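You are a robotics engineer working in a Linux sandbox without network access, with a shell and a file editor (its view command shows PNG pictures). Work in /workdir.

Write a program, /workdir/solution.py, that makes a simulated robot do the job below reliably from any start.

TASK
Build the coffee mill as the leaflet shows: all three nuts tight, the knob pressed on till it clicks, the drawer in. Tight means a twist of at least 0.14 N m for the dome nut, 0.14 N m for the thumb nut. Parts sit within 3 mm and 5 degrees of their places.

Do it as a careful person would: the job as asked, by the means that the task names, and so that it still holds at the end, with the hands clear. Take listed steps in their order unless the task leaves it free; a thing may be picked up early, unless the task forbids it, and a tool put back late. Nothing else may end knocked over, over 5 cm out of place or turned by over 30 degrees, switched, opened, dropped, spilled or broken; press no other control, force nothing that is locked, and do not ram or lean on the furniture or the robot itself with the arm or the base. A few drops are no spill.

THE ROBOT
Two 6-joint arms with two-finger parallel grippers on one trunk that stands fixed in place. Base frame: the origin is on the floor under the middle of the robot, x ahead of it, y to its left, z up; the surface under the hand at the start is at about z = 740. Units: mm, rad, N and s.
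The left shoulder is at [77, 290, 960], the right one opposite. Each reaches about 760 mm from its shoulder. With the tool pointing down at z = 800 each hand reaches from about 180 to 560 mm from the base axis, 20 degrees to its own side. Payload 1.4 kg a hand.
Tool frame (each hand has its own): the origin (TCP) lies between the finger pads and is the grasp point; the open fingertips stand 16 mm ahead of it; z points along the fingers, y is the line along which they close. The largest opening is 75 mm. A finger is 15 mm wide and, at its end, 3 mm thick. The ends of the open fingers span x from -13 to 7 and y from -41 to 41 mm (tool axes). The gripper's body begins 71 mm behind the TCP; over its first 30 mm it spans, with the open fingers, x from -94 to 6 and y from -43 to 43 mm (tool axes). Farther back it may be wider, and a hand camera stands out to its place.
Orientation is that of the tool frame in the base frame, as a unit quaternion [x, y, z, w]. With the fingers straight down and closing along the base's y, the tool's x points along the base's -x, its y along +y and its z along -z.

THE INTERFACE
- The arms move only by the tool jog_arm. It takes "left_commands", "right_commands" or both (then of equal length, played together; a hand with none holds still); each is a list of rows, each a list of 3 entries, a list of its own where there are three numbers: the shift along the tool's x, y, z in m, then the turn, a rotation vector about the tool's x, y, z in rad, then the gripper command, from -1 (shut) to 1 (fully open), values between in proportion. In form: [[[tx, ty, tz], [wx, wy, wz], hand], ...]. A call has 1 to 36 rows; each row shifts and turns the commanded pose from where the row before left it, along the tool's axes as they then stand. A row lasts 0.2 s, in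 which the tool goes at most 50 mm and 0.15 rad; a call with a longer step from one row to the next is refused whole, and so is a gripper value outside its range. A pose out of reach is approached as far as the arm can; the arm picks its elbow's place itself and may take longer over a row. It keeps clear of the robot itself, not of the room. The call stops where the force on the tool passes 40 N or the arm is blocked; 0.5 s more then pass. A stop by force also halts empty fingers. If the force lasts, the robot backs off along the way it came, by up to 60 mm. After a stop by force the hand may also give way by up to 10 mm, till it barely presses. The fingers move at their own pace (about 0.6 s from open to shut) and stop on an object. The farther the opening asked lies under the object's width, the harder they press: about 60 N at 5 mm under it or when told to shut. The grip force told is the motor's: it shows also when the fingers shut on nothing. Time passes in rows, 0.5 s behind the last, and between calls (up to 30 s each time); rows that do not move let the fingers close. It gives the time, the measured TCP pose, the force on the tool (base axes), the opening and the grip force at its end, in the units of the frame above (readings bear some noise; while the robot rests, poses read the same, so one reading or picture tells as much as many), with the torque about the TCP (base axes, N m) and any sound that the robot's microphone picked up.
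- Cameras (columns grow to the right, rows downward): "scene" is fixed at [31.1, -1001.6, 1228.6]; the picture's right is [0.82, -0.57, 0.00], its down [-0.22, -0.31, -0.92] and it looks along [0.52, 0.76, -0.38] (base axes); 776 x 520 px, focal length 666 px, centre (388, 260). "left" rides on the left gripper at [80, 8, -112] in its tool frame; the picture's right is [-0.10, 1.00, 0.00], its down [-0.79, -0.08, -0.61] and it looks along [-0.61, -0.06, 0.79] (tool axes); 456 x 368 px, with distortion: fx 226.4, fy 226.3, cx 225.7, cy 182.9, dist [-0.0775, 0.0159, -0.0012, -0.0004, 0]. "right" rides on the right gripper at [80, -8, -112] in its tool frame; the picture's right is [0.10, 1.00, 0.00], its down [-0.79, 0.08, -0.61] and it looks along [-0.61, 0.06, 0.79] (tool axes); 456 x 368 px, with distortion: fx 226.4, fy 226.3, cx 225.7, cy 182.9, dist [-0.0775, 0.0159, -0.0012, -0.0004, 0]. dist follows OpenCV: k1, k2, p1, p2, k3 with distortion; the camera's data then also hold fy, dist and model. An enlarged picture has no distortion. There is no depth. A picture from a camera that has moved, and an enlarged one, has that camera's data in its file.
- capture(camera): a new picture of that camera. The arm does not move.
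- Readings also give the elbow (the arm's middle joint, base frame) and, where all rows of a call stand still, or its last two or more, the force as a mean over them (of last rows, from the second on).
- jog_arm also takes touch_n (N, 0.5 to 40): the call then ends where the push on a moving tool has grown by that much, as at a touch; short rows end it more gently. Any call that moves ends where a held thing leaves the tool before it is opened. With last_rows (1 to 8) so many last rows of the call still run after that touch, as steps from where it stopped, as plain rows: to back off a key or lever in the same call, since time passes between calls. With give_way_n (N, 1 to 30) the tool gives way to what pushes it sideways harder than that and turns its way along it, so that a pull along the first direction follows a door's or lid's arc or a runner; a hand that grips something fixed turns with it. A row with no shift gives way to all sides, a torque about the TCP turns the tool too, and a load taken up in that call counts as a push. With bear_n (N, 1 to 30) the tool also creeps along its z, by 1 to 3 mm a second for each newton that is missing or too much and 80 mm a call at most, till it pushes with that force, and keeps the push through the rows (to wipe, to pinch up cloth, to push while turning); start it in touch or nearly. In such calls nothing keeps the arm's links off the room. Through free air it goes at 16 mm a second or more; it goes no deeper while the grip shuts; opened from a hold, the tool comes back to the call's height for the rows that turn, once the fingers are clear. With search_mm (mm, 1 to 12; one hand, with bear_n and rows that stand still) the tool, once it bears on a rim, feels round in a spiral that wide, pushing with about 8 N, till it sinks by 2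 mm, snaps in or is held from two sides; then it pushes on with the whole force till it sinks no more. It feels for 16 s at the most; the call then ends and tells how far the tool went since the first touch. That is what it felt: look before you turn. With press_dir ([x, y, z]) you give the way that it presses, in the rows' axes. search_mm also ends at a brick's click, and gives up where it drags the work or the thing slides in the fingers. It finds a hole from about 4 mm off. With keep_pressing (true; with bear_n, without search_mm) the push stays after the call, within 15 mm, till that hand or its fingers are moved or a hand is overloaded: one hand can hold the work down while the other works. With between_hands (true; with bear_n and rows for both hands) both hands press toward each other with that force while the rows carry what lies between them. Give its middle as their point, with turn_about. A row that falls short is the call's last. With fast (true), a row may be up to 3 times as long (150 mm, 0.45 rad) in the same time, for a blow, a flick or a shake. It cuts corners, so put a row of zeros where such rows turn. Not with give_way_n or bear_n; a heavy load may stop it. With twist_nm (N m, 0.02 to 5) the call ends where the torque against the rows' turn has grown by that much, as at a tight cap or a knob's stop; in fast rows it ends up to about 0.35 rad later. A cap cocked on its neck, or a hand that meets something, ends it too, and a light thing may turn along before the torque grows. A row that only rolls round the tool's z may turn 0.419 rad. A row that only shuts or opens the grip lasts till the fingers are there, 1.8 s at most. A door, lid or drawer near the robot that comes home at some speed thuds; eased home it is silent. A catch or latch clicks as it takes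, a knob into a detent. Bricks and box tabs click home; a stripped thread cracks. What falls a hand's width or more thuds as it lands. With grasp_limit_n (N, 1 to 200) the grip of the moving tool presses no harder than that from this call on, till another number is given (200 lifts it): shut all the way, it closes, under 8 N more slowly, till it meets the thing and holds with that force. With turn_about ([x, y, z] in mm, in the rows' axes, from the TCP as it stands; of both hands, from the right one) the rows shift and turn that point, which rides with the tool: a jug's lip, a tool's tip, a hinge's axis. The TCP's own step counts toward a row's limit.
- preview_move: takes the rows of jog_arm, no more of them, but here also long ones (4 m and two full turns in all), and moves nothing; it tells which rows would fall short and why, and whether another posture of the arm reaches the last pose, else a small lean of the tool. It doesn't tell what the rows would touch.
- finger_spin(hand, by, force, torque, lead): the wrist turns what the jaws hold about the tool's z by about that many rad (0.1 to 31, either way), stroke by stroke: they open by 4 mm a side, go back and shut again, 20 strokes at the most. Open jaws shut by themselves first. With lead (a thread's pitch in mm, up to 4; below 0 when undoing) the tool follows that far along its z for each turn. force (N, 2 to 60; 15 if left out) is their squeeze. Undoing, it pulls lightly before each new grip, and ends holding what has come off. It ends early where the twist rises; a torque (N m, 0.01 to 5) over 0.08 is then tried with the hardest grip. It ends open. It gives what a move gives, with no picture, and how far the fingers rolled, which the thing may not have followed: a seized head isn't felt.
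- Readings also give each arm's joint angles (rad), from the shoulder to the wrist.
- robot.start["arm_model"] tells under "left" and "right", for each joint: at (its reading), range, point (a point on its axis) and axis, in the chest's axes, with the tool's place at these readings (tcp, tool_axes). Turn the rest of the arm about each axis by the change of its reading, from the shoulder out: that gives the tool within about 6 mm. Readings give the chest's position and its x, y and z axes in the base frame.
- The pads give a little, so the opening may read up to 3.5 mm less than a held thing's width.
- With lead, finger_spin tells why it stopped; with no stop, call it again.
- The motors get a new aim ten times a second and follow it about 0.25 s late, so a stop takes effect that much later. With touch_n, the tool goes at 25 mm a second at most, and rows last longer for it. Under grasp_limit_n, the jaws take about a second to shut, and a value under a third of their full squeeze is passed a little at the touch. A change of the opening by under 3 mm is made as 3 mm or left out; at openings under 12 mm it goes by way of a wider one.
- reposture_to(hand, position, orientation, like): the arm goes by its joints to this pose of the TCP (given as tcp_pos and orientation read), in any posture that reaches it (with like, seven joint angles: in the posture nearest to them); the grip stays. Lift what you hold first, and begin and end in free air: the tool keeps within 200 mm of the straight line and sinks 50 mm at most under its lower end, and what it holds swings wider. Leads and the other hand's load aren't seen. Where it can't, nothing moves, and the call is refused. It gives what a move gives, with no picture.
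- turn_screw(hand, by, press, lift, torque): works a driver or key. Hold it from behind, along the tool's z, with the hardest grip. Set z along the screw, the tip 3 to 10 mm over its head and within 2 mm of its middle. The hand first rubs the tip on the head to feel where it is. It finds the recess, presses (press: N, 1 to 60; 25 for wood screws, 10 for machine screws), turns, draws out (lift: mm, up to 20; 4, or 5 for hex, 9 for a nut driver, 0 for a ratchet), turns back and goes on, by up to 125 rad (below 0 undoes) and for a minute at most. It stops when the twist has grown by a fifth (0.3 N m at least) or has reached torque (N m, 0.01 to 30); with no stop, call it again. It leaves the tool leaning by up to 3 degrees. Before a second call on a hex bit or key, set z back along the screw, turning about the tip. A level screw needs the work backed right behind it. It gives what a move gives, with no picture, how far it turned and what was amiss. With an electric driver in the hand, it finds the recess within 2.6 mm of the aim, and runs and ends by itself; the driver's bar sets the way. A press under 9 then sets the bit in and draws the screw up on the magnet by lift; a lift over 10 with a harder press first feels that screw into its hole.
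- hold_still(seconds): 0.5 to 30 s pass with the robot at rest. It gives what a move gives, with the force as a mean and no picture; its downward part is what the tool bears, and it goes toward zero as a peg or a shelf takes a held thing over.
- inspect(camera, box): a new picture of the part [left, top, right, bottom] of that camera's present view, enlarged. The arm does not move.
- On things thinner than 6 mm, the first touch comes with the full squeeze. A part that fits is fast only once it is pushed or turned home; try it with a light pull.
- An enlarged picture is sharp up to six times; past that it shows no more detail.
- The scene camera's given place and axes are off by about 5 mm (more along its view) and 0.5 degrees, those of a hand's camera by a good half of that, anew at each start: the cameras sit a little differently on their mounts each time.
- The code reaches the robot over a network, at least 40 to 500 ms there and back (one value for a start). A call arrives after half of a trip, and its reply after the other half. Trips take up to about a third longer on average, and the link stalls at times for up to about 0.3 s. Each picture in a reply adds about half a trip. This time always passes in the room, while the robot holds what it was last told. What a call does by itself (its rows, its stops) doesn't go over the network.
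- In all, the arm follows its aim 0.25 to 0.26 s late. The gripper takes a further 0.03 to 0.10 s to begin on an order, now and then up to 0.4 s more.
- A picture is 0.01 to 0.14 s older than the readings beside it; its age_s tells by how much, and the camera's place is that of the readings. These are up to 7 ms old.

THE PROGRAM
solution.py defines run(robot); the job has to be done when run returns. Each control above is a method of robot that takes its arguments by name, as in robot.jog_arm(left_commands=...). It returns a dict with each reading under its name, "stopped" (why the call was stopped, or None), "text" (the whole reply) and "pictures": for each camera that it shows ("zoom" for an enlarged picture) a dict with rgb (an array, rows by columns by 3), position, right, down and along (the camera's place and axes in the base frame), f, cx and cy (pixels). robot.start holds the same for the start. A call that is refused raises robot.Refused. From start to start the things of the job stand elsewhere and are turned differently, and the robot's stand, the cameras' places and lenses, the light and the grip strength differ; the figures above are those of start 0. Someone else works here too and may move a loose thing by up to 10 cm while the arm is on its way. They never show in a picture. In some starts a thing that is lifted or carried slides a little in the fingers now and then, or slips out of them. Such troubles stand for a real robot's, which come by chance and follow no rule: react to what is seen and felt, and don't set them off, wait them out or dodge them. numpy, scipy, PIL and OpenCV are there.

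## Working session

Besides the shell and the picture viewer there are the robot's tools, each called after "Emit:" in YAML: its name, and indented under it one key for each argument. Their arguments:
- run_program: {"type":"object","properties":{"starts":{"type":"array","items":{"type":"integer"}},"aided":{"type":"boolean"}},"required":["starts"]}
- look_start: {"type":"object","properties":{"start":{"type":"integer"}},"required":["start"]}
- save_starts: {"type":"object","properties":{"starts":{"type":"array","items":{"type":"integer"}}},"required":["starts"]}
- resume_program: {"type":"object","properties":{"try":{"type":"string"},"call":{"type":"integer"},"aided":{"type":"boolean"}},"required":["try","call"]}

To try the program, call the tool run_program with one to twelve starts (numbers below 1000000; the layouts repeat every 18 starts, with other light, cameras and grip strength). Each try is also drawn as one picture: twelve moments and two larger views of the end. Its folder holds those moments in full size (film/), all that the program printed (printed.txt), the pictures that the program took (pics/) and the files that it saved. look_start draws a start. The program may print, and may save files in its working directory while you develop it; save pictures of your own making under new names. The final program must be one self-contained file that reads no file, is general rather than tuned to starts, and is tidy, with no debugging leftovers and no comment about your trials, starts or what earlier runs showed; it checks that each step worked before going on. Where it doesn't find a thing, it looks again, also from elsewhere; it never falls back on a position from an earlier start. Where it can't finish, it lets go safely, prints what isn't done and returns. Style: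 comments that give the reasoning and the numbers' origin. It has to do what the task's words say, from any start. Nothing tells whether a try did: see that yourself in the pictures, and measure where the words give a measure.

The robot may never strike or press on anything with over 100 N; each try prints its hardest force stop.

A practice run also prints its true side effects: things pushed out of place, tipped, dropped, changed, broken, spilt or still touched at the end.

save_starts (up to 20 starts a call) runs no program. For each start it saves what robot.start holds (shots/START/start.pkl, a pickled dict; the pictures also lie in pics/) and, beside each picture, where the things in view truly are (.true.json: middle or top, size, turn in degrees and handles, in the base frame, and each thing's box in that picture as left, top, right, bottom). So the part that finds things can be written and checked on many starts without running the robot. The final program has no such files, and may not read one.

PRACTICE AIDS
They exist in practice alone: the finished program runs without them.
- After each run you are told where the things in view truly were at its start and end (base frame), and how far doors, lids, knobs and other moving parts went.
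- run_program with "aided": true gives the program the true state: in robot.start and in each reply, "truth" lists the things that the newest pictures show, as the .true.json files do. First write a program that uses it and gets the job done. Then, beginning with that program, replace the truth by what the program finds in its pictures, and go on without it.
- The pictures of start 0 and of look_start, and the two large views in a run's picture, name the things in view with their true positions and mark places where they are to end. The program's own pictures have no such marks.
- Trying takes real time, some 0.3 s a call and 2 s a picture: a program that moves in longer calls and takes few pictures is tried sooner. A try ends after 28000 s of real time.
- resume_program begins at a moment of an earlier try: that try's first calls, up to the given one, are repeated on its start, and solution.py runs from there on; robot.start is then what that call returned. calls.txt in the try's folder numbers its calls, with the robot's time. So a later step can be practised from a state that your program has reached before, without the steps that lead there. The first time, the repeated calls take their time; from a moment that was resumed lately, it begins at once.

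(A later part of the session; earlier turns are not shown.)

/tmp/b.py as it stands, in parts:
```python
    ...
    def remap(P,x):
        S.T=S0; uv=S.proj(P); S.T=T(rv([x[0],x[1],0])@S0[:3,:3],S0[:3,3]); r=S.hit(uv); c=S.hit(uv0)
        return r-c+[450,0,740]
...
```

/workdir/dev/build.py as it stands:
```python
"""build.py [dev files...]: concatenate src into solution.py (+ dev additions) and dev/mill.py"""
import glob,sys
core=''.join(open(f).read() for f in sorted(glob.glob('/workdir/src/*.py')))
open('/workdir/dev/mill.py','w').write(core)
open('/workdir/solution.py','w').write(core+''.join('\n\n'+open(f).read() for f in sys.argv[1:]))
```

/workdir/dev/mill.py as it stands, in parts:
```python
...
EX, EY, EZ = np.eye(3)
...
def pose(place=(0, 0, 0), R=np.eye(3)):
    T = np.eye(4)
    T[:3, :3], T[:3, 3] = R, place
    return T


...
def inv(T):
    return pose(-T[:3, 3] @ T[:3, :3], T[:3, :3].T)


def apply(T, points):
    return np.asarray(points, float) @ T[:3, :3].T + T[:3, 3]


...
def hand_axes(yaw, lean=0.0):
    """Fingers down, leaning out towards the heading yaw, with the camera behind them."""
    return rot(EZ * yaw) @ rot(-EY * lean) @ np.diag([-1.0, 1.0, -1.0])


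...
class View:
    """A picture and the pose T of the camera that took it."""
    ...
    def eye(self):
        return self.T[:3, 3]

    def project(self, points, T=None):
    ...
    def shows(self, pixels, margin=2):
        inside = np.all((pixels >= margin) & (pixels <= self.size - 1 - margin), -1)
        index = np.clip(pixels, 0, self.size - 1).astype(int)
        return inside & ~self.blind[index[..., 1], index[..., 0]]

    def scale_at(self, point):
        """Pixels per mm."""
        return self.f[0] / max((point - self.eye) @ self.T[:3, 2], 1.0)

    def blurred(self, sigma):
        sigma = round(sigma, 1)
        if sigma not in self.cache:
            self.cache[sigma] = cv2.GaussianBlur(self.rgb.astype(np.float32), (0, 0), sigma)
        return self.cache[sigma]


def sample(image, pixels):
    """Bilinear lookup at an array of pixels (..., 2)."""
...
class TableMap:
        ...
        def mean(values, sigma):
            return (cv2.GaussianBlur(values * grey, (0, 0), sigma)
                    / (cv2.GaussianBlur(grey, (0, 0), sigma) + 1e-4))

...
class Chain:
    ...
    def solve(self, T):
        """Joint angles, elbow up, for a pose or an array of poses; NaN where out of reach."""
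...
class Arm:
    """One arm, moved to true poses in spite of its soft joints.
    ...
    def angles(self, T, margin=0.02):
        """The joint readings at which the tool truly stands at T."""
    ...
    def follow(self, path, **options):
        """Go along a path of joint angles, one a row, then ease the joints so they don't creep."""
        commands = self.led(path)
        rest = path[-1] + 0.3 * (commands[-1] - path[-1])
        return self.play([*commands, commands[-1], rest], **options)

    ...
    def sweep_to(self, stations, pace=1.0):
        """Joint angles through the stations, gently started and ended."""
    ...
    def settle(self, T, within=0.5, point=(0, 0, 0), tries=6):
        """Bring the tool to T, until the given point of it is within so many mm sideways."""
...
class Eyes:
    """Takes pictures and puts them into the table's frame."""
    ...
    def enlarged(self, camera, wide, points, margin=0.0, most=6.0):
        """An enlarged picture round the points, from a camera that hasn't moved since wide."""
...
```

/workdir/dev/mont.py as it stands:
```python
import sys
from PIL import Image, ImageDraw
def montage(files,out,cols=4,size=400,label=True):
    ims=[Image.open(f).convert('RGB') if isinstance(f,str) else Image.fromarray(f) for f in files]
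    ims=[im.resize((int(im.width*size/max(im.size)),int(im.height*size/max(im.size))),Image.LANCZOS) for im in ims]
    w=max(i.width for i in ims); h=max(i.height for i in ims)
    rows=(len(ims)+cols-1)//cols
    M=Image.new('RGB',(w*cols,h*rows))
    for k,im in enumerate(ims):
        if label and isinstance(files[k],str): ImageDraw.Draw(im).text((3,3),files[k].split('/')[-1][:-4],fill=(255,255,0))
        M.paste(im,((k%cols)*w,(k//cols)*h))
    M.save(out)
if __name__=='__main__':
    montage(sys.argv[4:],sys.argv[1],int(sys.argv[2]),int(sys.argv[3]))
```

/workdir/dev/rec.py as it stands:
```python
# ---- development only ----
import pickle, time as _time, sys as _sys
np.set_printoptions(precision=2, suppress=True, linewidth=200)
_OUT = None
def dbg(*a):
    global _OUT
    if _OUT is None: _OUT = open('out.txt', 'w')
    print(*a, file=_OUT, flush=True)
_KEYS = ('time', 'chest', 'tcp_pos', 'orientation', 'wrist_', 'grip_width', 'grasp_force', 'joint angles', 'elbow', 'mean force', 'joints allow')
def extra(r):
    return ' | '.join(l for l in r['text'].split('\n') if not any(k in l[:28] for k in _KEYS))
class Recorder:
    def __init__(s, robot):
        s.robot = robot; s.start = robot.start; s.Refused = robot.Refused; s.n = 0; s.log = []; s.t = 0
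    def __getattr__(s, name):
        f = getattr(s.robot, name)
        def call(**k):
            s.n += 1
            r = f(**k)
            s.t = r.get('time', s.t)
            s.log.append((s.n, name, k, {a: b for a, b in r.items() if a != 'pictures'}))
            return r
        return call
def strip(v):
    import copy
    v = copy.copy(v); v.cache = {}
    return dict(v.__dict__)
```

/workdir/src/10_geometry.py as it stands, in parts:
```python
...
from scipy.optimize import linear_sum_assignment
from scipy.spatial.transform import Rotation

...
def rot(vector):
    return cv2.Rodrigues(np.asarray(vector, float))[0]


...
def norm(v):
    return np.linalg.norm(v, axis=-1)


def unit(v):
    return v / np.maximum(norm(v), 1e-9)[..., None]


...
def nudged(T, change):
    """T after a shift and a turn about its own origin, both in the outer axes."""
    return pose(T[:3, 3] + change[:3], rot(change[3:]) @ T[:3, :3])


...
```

View /workdir/v/a.png

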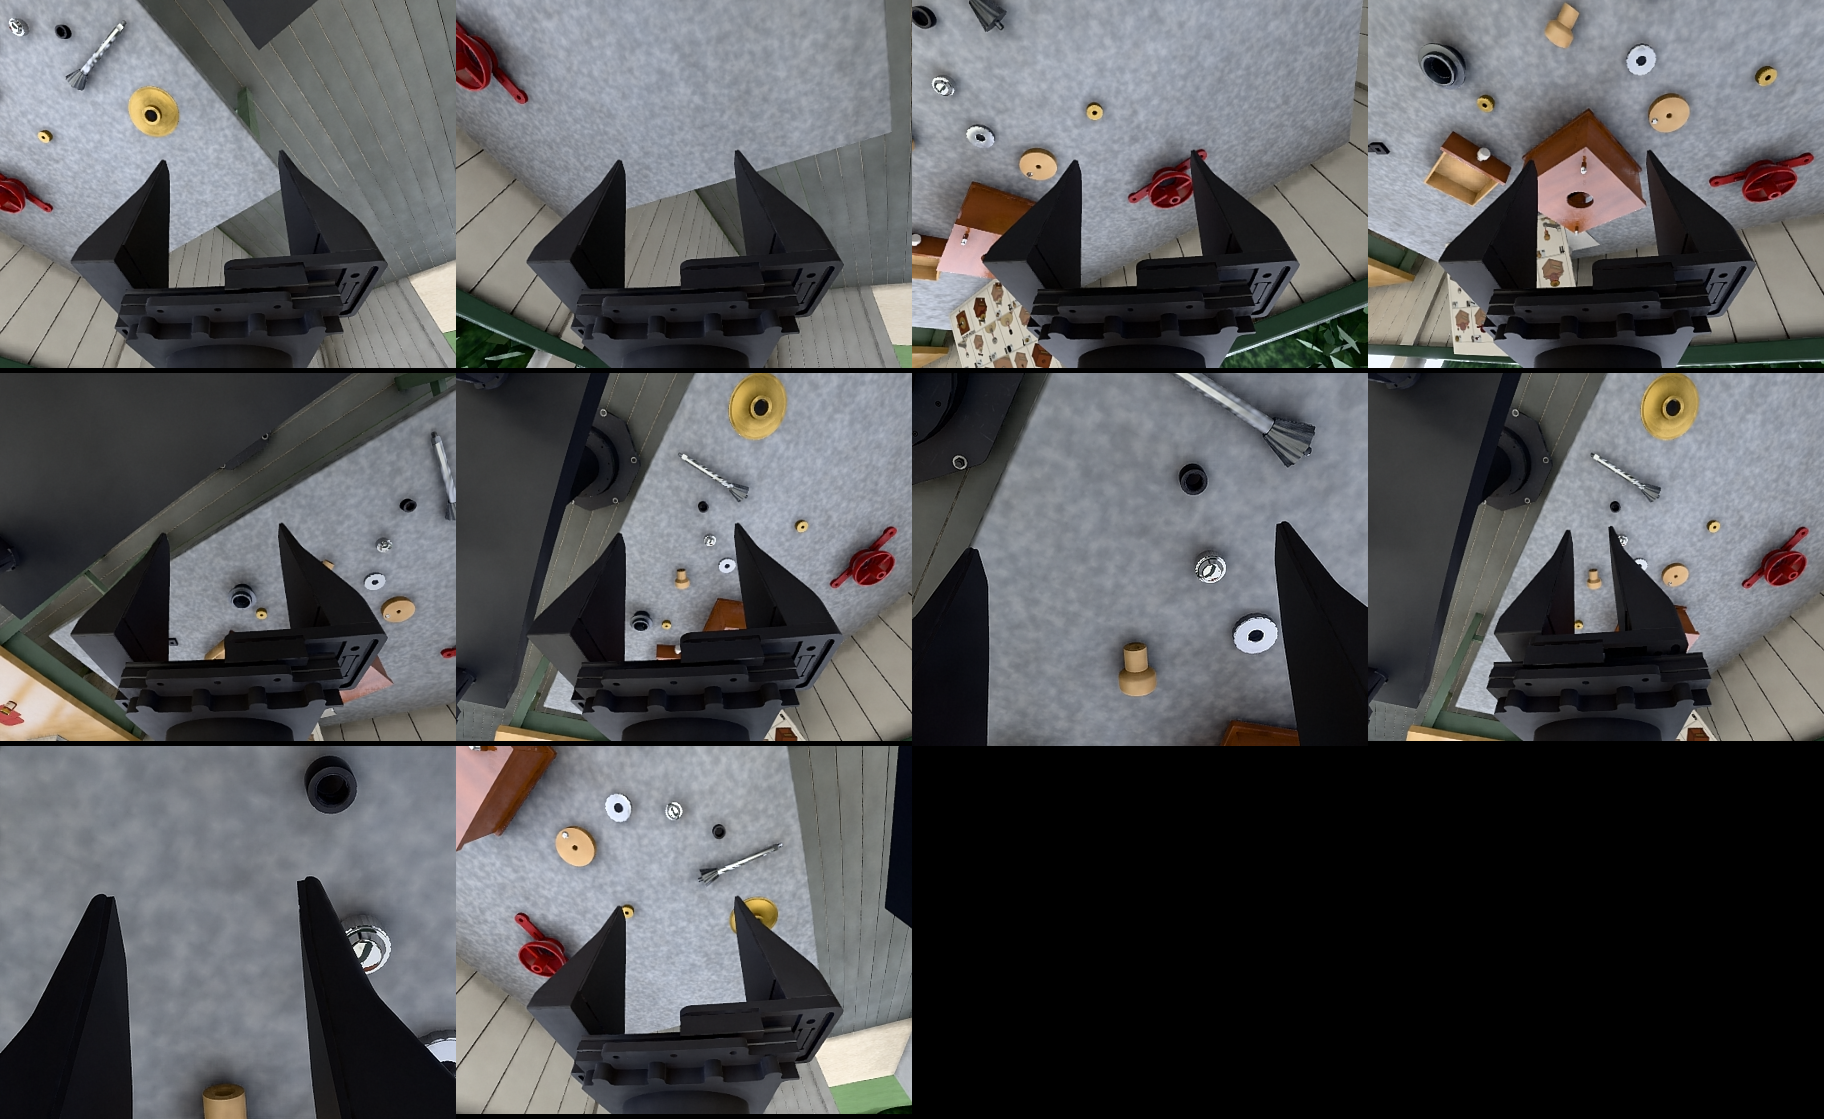

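```bash
cd /workdir && cat > dev/e3.py <<'E'
def hand_mask(view, arm): return view.blind
def run(robot):
    robot = Recorder(robot)
    arms = {s: Arm(robot, s) for s in ('left', 'right')}; eyes = Eyes(robot); saved = []
    a = arms['right']
    d = eyes.scene.eye - a.T[:3, 3]; az = np.arctan2(d[1], d[0])
    try:
        for yaw, op in ((az + np.pi / 2, 75), (az + np.pi, 75), (az + np.pi, 20), (az + np.pi/2, 20)):
            T = pose((300, -250, 960), hand_axes(yaw))
            a.opening = op
            a.follow(a.sweep_to([a.angles(T)])); a.settle(T)
            z = eyes.enlarged('scene', eyes.scene, apply(a.T, [[0, 0, 20], [100, 0, -120], [-100, 0, -200], [0, 50, -100], [0, -50, -100]]), 15); saved.append((strip(z), a.T, a.width))
            z = eyes.enlarged('scene', eyes.scene, apply(a.T, [[0, 40, 20], [0, -40, 20], [-40, 0, -60]]), 15); saved.append((strip(z), a.T, a.width))
    finally:
        pickle.dump(saved, open('log.pkl', 'wb'))
E
python3 - <<'E'
import pickle,numpy as np
for s in range(18):
    st=pickle.load(open(f'/workdir/shots/{s}/start.pkl','rb')); p=st['pictures']['scene']; print(s,np.round(p['position']),round(p['f']),end='; ')
E
python3 dev/build.py dev/rec.py dev/e3.py
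```

```text
0 [   31. -1002.  1229.] 666; 1 [  64.  688. 1482.] 665; 2 [ 189. -125. 1861.] 663; 3 [ 431. -864. 1479.] 516; 4 [  -29. -1201.  1342.] 714; 5 [ 280.  537. 1697.] 638; 6 [   7. -702. 1444.] 659; 7 [  85.  853. 1558.] 575; 8 [   31. -1111.  1658.] 714; 9 [ 223. -695. 2059.] 660; 10 [  94. -847. 1458.] 644; 11 [-506.  667. 1704.] 714; 12 [  87.  976. 1271.] 708; 13 [ 319. -925. 1219.] 623; 14 [  19. -742. 2004.] 714; 15 [ 367. -868. 1435.] 583; 16 [ 101.  -15. 1891.] 608; 17 [ 248.  974. 1176.] 679; 
```

Emit:
run_program:
  starts: [0]

```text
start 0: the program ran to its end; ended at 18 s after 15 calls; force stops 0; side effects: none; picture: runs/009_start0/film.png
truly, at the start (base frame, mm): mill box middle [538.0, -79.0, 792.0], turned 91.0 degrees; burr spindle middle [494.0, 228.0, 749.0], turned 84.0 degrees; ring burr middle [378.0, -178.0, 756.0], turned -130.0 degrees; mill hopper middle [742.0, 231.0, 771.0], turned -108.0 degrees; hopper lid middle [589.0, 326.0, 748.0], turned -144.0 degrees; spacer sleeve middle [373.0, -48.0, 746.0], turned 115.0 degrees; grind setting ring middle [360.0, 52.0, 744.0], turned -106.0 degrees; mill crank middle [493.0, -565.0, 752.0], turned -64.0 degrees; grounds drawer middle [481.0, -337.0, 760.0], turned -61.0 degrees; thumb nut middle [490.0, 122.0, 746.0], turned 54.0 degrees; thumb nut middle [660.0, -145.0, 746.0], turned -100.0 degrees; dome nut middle [629.0, -285.0, 749.0], turned -88.0 degrees; crank knob middle [323.0, -331.0, 753.0], turned -163.0 degrees
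truly, at the end (base frame, mm): mill box middle [538.0, -79.0, 792.0], turned 91.0 degrees; burr spindle middle [494.0, 228.0, 749.0], turned 84.0 degrees; ring burr middle [378.0, -178.0, 756.0], turned -130.0 degrees; mill hopper middle [742.0, 231.0, 771.0], turned -108.0 degrees; hopper lid middle [589.0, 326.0, 748.0], turned -144.0 degrees; spacer sleeve middle [373.0, -48.0, 746.0], turned 115.0 degrees; grind setting ring middle [360.0, 52.0, 744.0], turned -106.0 degrees; mill crank middle [493.0, -565.0, 752.0], turned -64.0 degrees; grounds drawer middle [481.0, -337.0, 760.0], turned -61.0 degrees; thumb nut middle [490.0, 122.0, 746.0], turned 54.0 degrees; thumb nut middle [660.0, -145.0, 746.0], turned -100.0 degrees; dome nut middle [629.0, -285.0, 749.0], turned -88.0 degrees; crank knob middle [323.0, -331.0, 753.0], turned -163.0 degrees
```

```bash
cd /workdir && cat > dev/tools.py <<'E'
import sys,pickle
sys.path.insert(0,'/workdir/dev')
from mill import *
from mont import montage
np.set_printoptions(precision=2,suppress=True,linewidth=200)
def unstrip(d):
    v=View.__new__(View); v.__dict__.update(d); v.cache={}; return v
def rectify(v,T,origin,u,w,ur,wr,scale=3,gamma=1,step=10):
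    """picture laid on the plane origin+a*u+b*w of frame T, with a grid"""
    a=np.arange(ur[0],ur[1],1/scale); b=np.arange(wr[0],wr[1],1/scale)
    P=np.array(origin,float)+a[None,:,None]*np.array(u)+b[:,None,None]*np.array(w)
    px=v.project(apply(T,P)).astype(np.float32)
    im=cv2.remap(v.rgb,px,None,cv2.INTER_CUBIC); im=(255*(im/255.)**gamma).astype(np.uint8); o=im.copy()
    for k in range(int(np.ceil(ur[0]/step))*step,int(ur[1]),step):
        x=int(round((k-ur[0])*scale)); cv2.line(o,(x,0),(x,im.shape[0]),(255,0,0) if k%(5*step)==0 else (0,255,255),1)
    for k in range(int(np.ceil(wr[0]/step))*step,int(wr[1]),step):
        y=int(round((k-wr[0])*scale)); cv2.line(o,(0,y),(im.shape[1],y),(255,0,0) if k%(5*step)==0 else (0,255,255),1)
    im=cv2.addWeighted(im,0.75,o,0.25,0)
    for k in range(int(np.ceil(ur[0]/step/5))*step*5,int(ur[1]),step*5): cv2.putText(im,str(k),(int((k-ur[0])*scale)+2,12),0,0.4,(255,255,0))
    for k in range(int(np.ceil(wr[0]/step/5))*step*5,int(wr[1]),step*5): cv2.putText(im,str(k),(2,int((k-wr[0])*scale)-2),0,0.4,(255,255,0))
    return im
def save(ims,f='/workdir/v/a.png',cols=None):
    cols=cols or len(ims); h=max(i.shape[0] for i in ims); w=max(i.shape[1] for i in ims)
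    M=np.zeros((h*((len(ims)+cols-1)//cols),w*cols,3),np.uint8)
    for k,i in enumerate(ims): M[k//cols*h:k//cols*h+i.shape[0],k%cols*w:k%cols*w+i.shape[1]]=i
    cv2.imwrite(f,M[...,::-1])
E
python3 - <<'E'
import sys; sys.path.insert(0,'/workdir/dev')
from tools import *
S=pickle.load(open('/workdir/runs/009_start0/log.pkl','rb'))
for d,T,w in S: print(apply(inv(T),d['T'][:3,3]),w)
v=[unstrip(d) for d,T,w in S]
save([rectify(v[0],S[0][1],(0,0,0),EX,EZ,(-140,140),(-230,40),2.6,0.5),rectify(v[2],S[2][1],(0,0,0),EY,EZ,(-120,120),(-230,40),2.6,0.5),rectify(v[7],S[7][1],(0,0,0),EX,EZ,(-100,40),(-100,40),5,0.5),rectify(v[5],S[5][1],(0,0,0),EY,EZ,(-70,70),(-100,40),5,0.5)],cols=2)
E
```

```text
[  37.93 -798.12 -266.82] 75.0
[  37.93 -798.12 -266.82] 75.0
[ 797.78   37.47 -268.9 ] 75.0
[ 797.78   37.47 -268.9 ] 75.0
[ 797.15   34.1  -268.8 ] 20.4
[ 797.15   34.1  -268.8 ] 20.4
[  32.03 -797.58 -269.1 ] 20.4
[  32.03 -797.58 -269.1 ] 20.4
```

View /workdir/v/a.png

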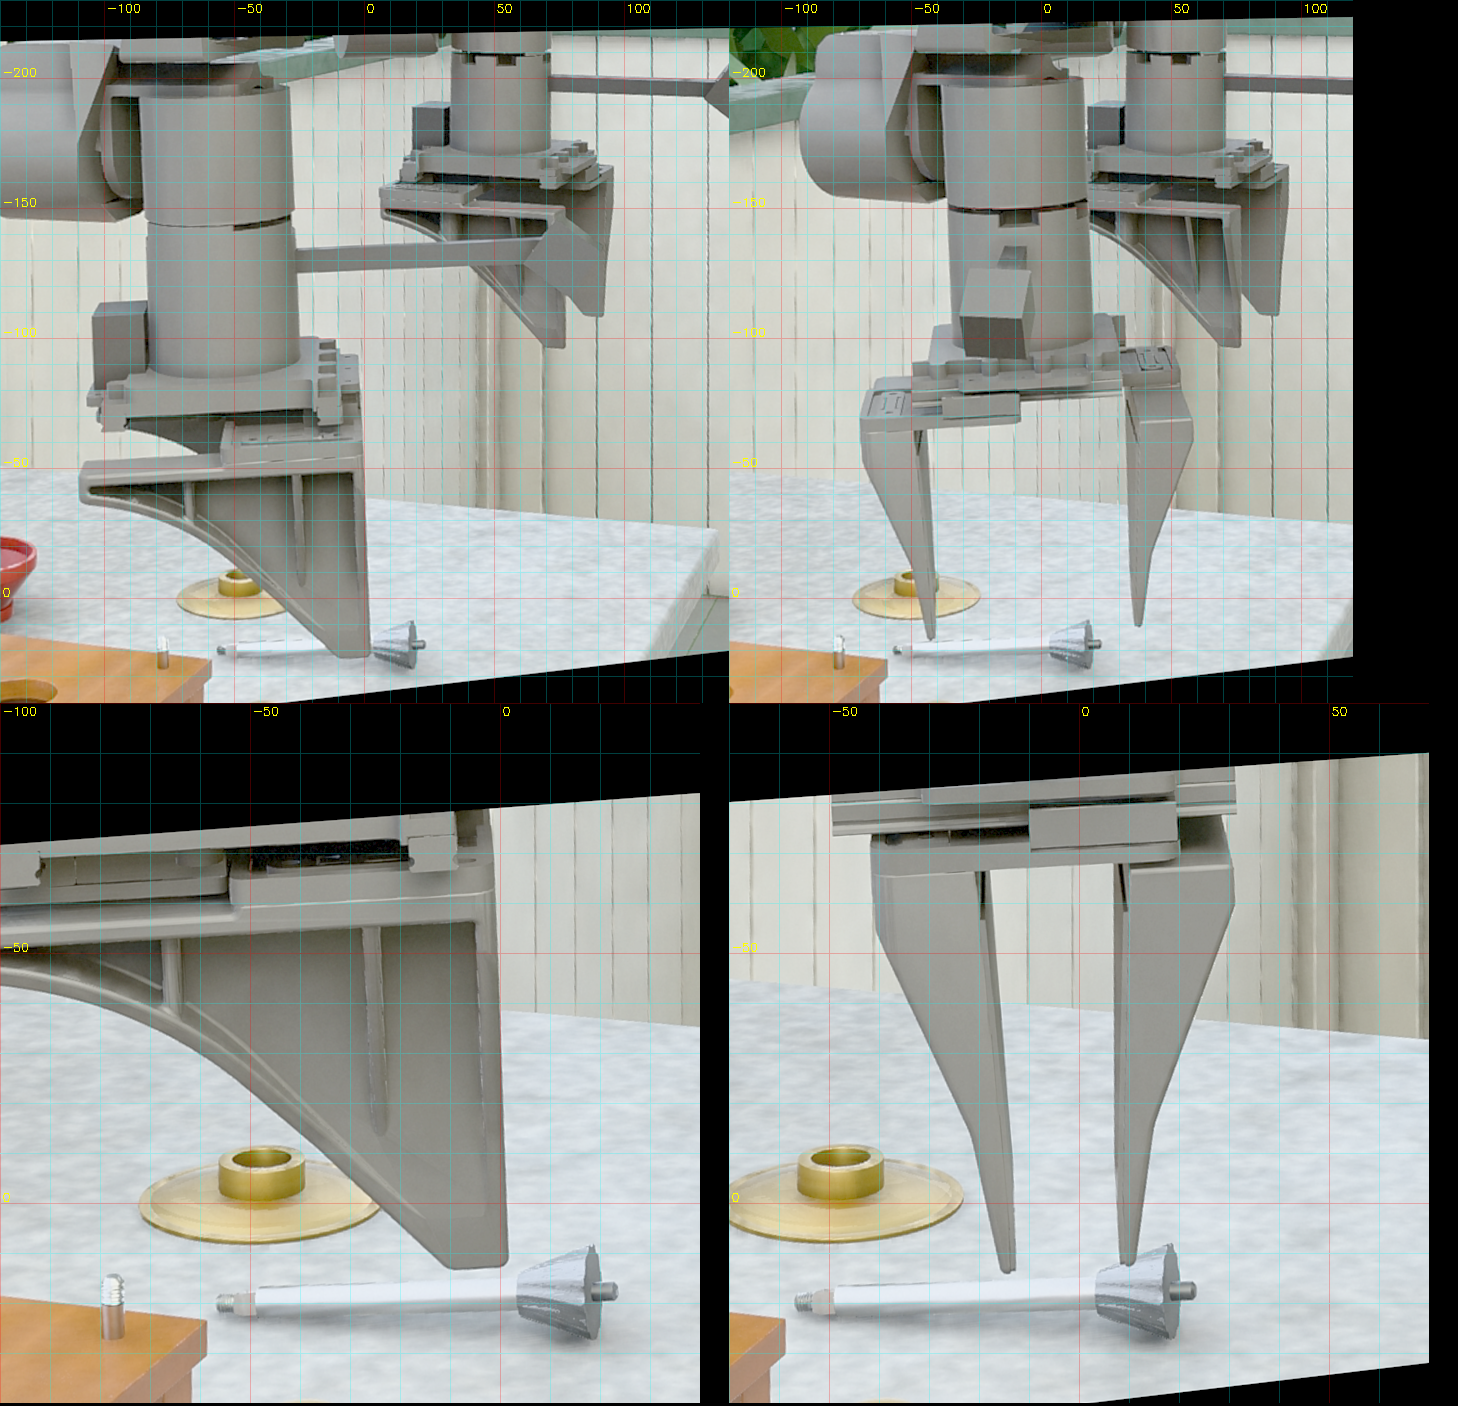

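```bash
cd /workdir && cat > src/25_shapes.py <<'E'


# ---------------------------------------------------------------------------------------------
# Shapes, and fitting them to pictures
# ---------------------------------------------------------------------------------------------

def circle(radius, z, at=(0, 0)):
    angles = np.linspace(0, 2 * np.pi, 41 if radius > 5 else 21)
    return np.c_[at[0] + radius * np.cos(angles), at[1] + radius * np.sin(angles), 0 * angles + z]


def turned(*profile, at=(0, 0)):
    """Corners of a round body from the (radius, height) pairs of its profile."""
    return np.vstack([circle(radius, z, at)[1:] for radius, z in profile])


def rod(radius, low, high, at=(0, 0)):
    return turned((radius, low), (radius, high), at=at)


def block(xs, ys, zs):
    """Corners of a box; a single number stands for the span from minus to plus that much."""
    spans = [span if np.ndim(span) else (-span, span) for span in (xs, ys, zs)]
    return np.stack(np.meshgrid(*spans), -1).reshape(-1, 3).astype(float)


def rectangle(xs, ys, zs):
    """The closed outline of a box that is flat along one axis, given there as [position]."""
    return block(xs, ys, zs)[[0, 1, 3, 2, 0]]


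class Shape:
    """A union of convex solids, each given by its paint and corners, with lines on the surface."""

    def __init__(self, *solids, lines=()):
        self.paints = [paint for paint, _ in solids]
        self.solids = [corners for _, corners in solids]
        self.corners = np.vstack(self.solids)
        self.middle = (self.corners.min(0) + self.corners.max(0)) / 2
        self.radius = norm(self.corners - self.middle).max()
        planes, ends, sides = [], [], []
        for corners in self.solids:
            hull = ConvexHull(corners)
            planes.append(np.unique(hull.equations.round(4), axis=0))
            face, opposite = np.nonzero(hull.neighbors > np.arange(len(hull.neighbors))[:, None])
            ends.append(corners[hull.simplices[face[:, None], (opposite[:, None] + [1, 2]) % 3]])
            sides.append(hull.equations[np.c_[face, hull.neighbors[face, opposite]], :3])
        for line in lines:
            ends.append(np.stack([line[:-1], line[1:]], 1))
            sides.append(0 * ends[-1])
        self.planes = np.vstack(planes).astype(np.float32)
        self.firsts = np.cumsum([0] + [len(p) for p in planes[:-1]])
        ends, sides = np.vstack(ends), np.vstack(sides)
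        flatness = np.sum(sides[:, 0] * sides[:, 1], -1)
        real = flatness < 0.9999
        self.ends, self.sides, self.sharp = ends[real], sides[real], flatness[real] < 0.75

    def heights(self, T, points):
        """Of the points over each face's plane."""
        local = apply(inv(T), points).astype(np.float32)
        return local @ self.planes[:, :3].T + self.planes[:, 3]

    def distance(self, T, points):
        """From each point to the surface; negative inside, and a little low near corners."""
        return np.maximum.reduceat(self.heights(T, points), self.firsts, -1).min(-1)

    def hides(self, T, points, eye, skin=0.25):
        """Whether the line from each point to the eye runs deeper than skin through a solid."""
        near, far = self.heights(T, points) + skin, self.heights(T, eye) + skin
        crossing = near / np.where(near == far, 1e-6, near - far)
        enters = np.maximum.reduceat(np.where(near > far, crossing, 0), self.firsts, -1)
        leaves = np.minimum.reduceat(np.where(near <= far, crossing, 1), self.firsts, -1)
        return np.any(np.minimum(leaves, 1) > np.maximum(enters, 0), -1)

    def outline(self, T, view, blockers=(), count=400):
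        """Evenly spread points on the visible edges, and the edges' directions, in own axes."""
        facing = np.einsum("nsi,ni->ns", self.sides, apply(inv(T), view.eye) - self.ends[:, 0]) >= 0
        ends = self.ends[(facing[:, 0] != facing[:, 1]) | (self.sharp & facing[:, 0])]
        pixels = view.project(apply(T, ends))
        lengths = np.minimum(norm(pixels[:, 1] - pixels[:, 0]), 1000) + 1e-6
        run = np.cumsum(lengths)
        at = np.linspace(0, run[-1], int(min(run[-1] / 2, count)) + 2)[1:-1]
        edge = np.searchsorted(run, at)
        along = ends[edge, 1] - ends[edge, 0]
        points = ends[edge, 1] - along * ((run[edge] - at) / lengths[edge])[:, None]
        world = apply(T, points)
        seen = view.shows(view.project(world), 3)
        for shape, where, skin in [(self, T, 0.25)] + [(*blocker, -0.7) for blocker in blockers]:
            seen[seen] = ~shape.hides(where, world[seen], view.eye, skin)
        return points[seen], unit(along[seen])

    def draw(self, image, T, view, values=None):
        """Fill the solids into an image of the view, the far ones first."""
        solids = [apply(T, corners) for corners in self.solids]
        for k in np.argsort([-norm(corners.mean(0) - view.eye) for corners in solids]):
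            hull = cv2.convexHull(np.rint(view.project(solids[k]) * 8).astype(np.int32))
            cv2.fillConvexPoly(image, hull, 1 if values is None else int(values[k]), shift=3)
        return image


def edges_near(view, pixels, normals, reach):
    """The offset along each normal of the likeliest edge within reach px, and its strength."""
    step = max(reach / 8, 0.7)
    offsets = np.arange(-9, 10) * step
    light = np.log(sample(view.blurred(0.7 * 2 ** round(np.log2(step / 0.7))),
                          pixels[:, None] + offsets[:, None] * normals[:, None]) + 15)
    slope = norm(light[:, 2:] - light[:, :-2]) / np.sqrt(3)
    low, mid, high = slope[:, :-2], slope[:, 1:-1], slope[:, 2:]
    offsets = offsets[2:-2] + step * (low - high) / np.minimum(2 * (low + high - 2 * mid), -1e-6)
    strength = np.where((mid >= low) & (mid > high), mid ** 2 / (mid ** 2 + 0.08 ** 2), 0)
    best = np.argmax(np.sqrt(mid) * strength * np.exp(-1.5 * (offsets / reach) ** 2), 1)
    rows = np.arange(len(best))
    return np.clip(offsets[rows, best], -9 * step, 9 * step), strength[rows, best]


def fit(shape, T, views, freedom, reach, blockers=()):
    """Move a shape from T until its edges lie on those in the pictures, up to reach mm away.

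    The columns of freedom are the changes of pose that are likely (one standard deviation).
    Gives the pose, and the share of the visible outline that the pictures bear out."""
    start, x = T, np.zeros(freedom.shape[1])
    middle = apply(T, shape.middle)
    scales = [view.scale_at(middle) for view in views]
    rounds = int(np.log(max(reach * max(scales) / 2.5, 1)) / np.log(1.5)) + 3
    for k in range(rounds):
        if k % 3 == 0:
            outlines = [shape.outline(T, view, blockers) for view in views]
        H, pull, borne = np.eye(len(x)), -x, []
        for view, scale, (points, along) in zip(views, scales, outlines):
            if len(points) < 8:
                continue
            world = apply(T, points)
            pixels = view.project(world)
            normals = unit(view.project(world + 0.1 * along @ T[:3, :3].T) - pixels) @ QUARTER_TURN
            span = max(reach * scale / 1.5 ** k, 2.5)
            offsets, strength = edges_near(view, pixels, normals, span)
            push = np.stack([np.sum((view.project(world + 0.1 * e) - pixels) * normals, -1) / 0.1
                             for e in np.eye(3)], -1)
            J = np.c_[push, np.cross(world - T[:3, 3], push)] @ freedom
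            weight, step = strength, np.zeros(len(x))
            for _ in range(4):      # neighbouring points err alike, so each counts for little
                gain = J.T * weight / (span / 2) ** 2
                step = np.linalg.solve(np.eye(len(x)) + gain @ J, gain @ offsets - x)
                weight = strength / (1 + ((offsets - J @ step) / (span / 4)) ** 2)
            H, pull = H + gain @ J, pull + gain @ offsets
            borne.append(strength * (np.abs(offsets) < max(1.0, 0.4 * scale)))
        if not borne:
            return start, 0.0
        x = x + np.linalg.solve(H, pull)
        T = nudged(start, freedom @ x)
    return T, np.concatenate(borne).mean()


QUARTER_TURN = np.array([[0.0, 1.0], [-1.0, 0.0]])
E
sed -i 's/^from scipy.spatial.transform import Rotation/from scipy.spatial import ConvexHull\nfrom scipy.spatial.transform import Rotation/' src/10_geometry.py
cat >> dev/tools.py <<'E'
def overlay(v,items,scale=2,gamma=1,blockers=(),crop=None):
    im=(255*(v.rgb/255.)**gamma).astype(np.uint8)
    im=cv2.resize(im,None,fx=scale,fy=scale,interpolation=cv2.INTER_CUBIC); allp=[]
    for sh,T in items:
        p,_=sh.outline(T,v,blockers,count=700)
        if len(p)==0: continue
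        px=(v.project(apply(T,p))+0.5)*scale-0.5; allp.append(px)
        for x,y in np.rint(px).astype(int): im[y:y+1,x:x+1]=(0,255,0); im[max(y-1,0):y+1,x:x+1]=(0,255,0)
    if crop and allp:
        p=np.vstack(allp); a=np.maximum(p.min(0)-crop,0).astype(int); b=(p.max(0)+crop).astype(int); im=im[a[1]:b[1],a[0]:b[0]]
    return im
def truth_pose(t):
    R=rot(EZ*np.radians(t['yaw']))@rot(EX*np.radians(t['tilt']))
    return pose(np.array(t['centre'])-R@[0,0,t['size'][2]/2],R)
E
python3 dev/build.py dev/rec.py dev/e3.py; python3 - <<'E'
import sys; sys.path.insert(0,'/workdir/dev')
from tools import *
saved,log,truth=pickle.load(open('/workdir/runs/007_start4/log.pkl','rb'))
V={n:unstrip(d) for n,d in saved}
import glob
ims=[V['hopper3'].rgb,V['box3'].rgb,V['spindle1'].rgb,V['spindle2'].rgb]
save([cv2.resize(i,None,fx=1.7,fy=1.7,interpolation=cv2.INTER_CUBIC) for i in ims],cols=2)
print(glob.glob('/workdir/runs/003_start12/pics/*.png'))
E
```

```text
['/workdir/runs/003_start12/pics/011_zoom.png', '/workdir/runs/003_start12/pics/004_zoom.png', '/workdir/runs/003_start12/pics/008_zoom.png', '/workdir/runs/003_start12/pics/000_scene.png', '/workdir/runs/003_start12/pics/005_zoom.png', '/workdir/runs/003_start12/pics/000_left.png', '/workdir/runs/003_start12/pics/012_zoom.png', '/workdir/runs/003_start12/pics/007_zoom.png', '/workdir/runs/003_start12/pics/009_zoom.png', '/workdir/runs/003_start12/pics/000_right.png', '/workdir/runs/003_start12/pics/001_zoom.png', '/workdir/runs/003_start12/pics/006_zoom.png', '/workdir/runs/003_start12/pics/010_zoom.png', '/workdir/runs/003_start12/pics/013_zoom.png', '/workdir/runs/003_start12/pics/003_zoom.png', '/workdir/runs/003_start12/pics/002_zoom.png']
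```

View /workdir/v/a.png

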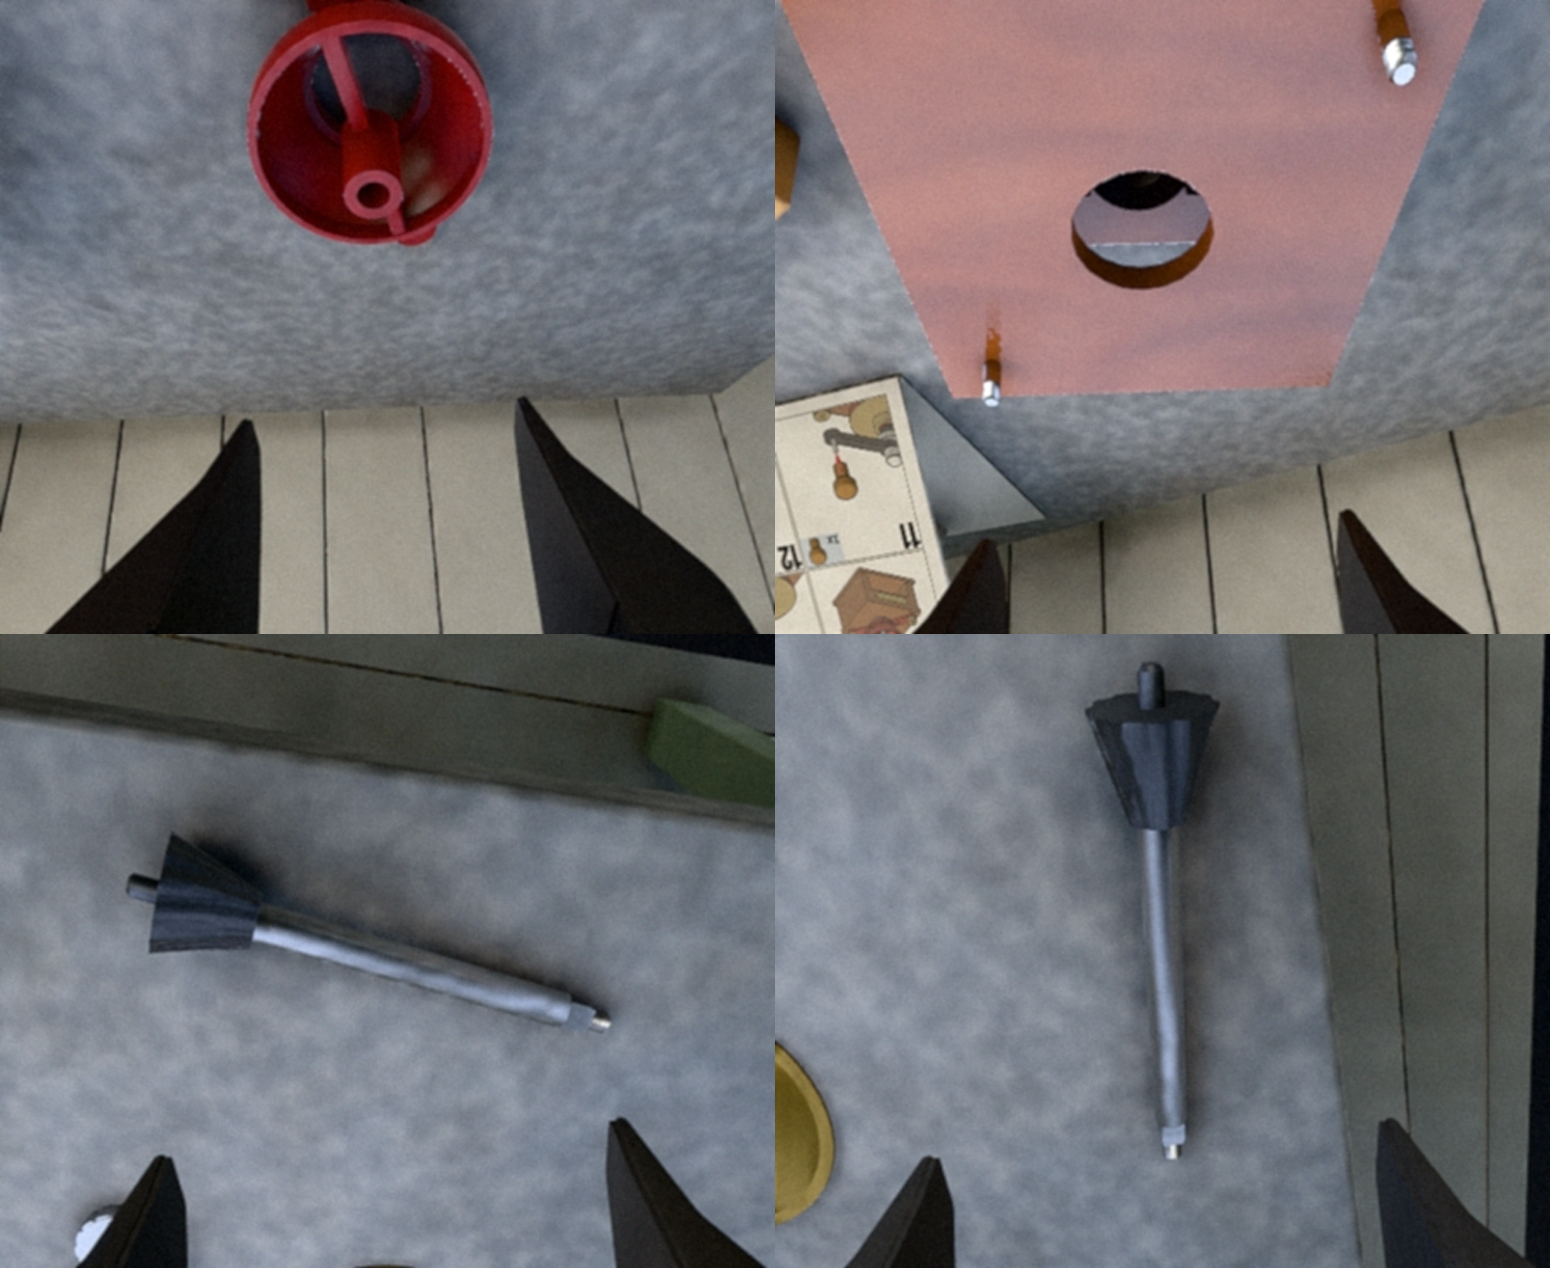

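```bash
cd /workdir && python3 - <<'E'
import sys,json,glob; sys.path.insert(0,'/workdir/dev')
from tools import *
from PIL import Image
def load(f):
    j=json.load(open(f[:-4]+'.json')); 
    return j
print(load('/workdir/runs/003_start12/pics/001_zoom.png'))
fs=sorted(glob.glob('/workdir/runs/003_start12/pics/*zoom.png'))
montage(fs[:12],'v/a.png',3,620)
E
```

```text
{'position': [86.6, 975.7, 1270.9], 'right': [-0.8993, -0.4373, 0.0], 'down': [-0.1729, 0.3556, -0.9185], 'along': [0.4016, -0.826, -0.3954], 'f': 2808.8, 'cx': 330.4, 'cy': 266.0, 'age_s': 0.032}
```

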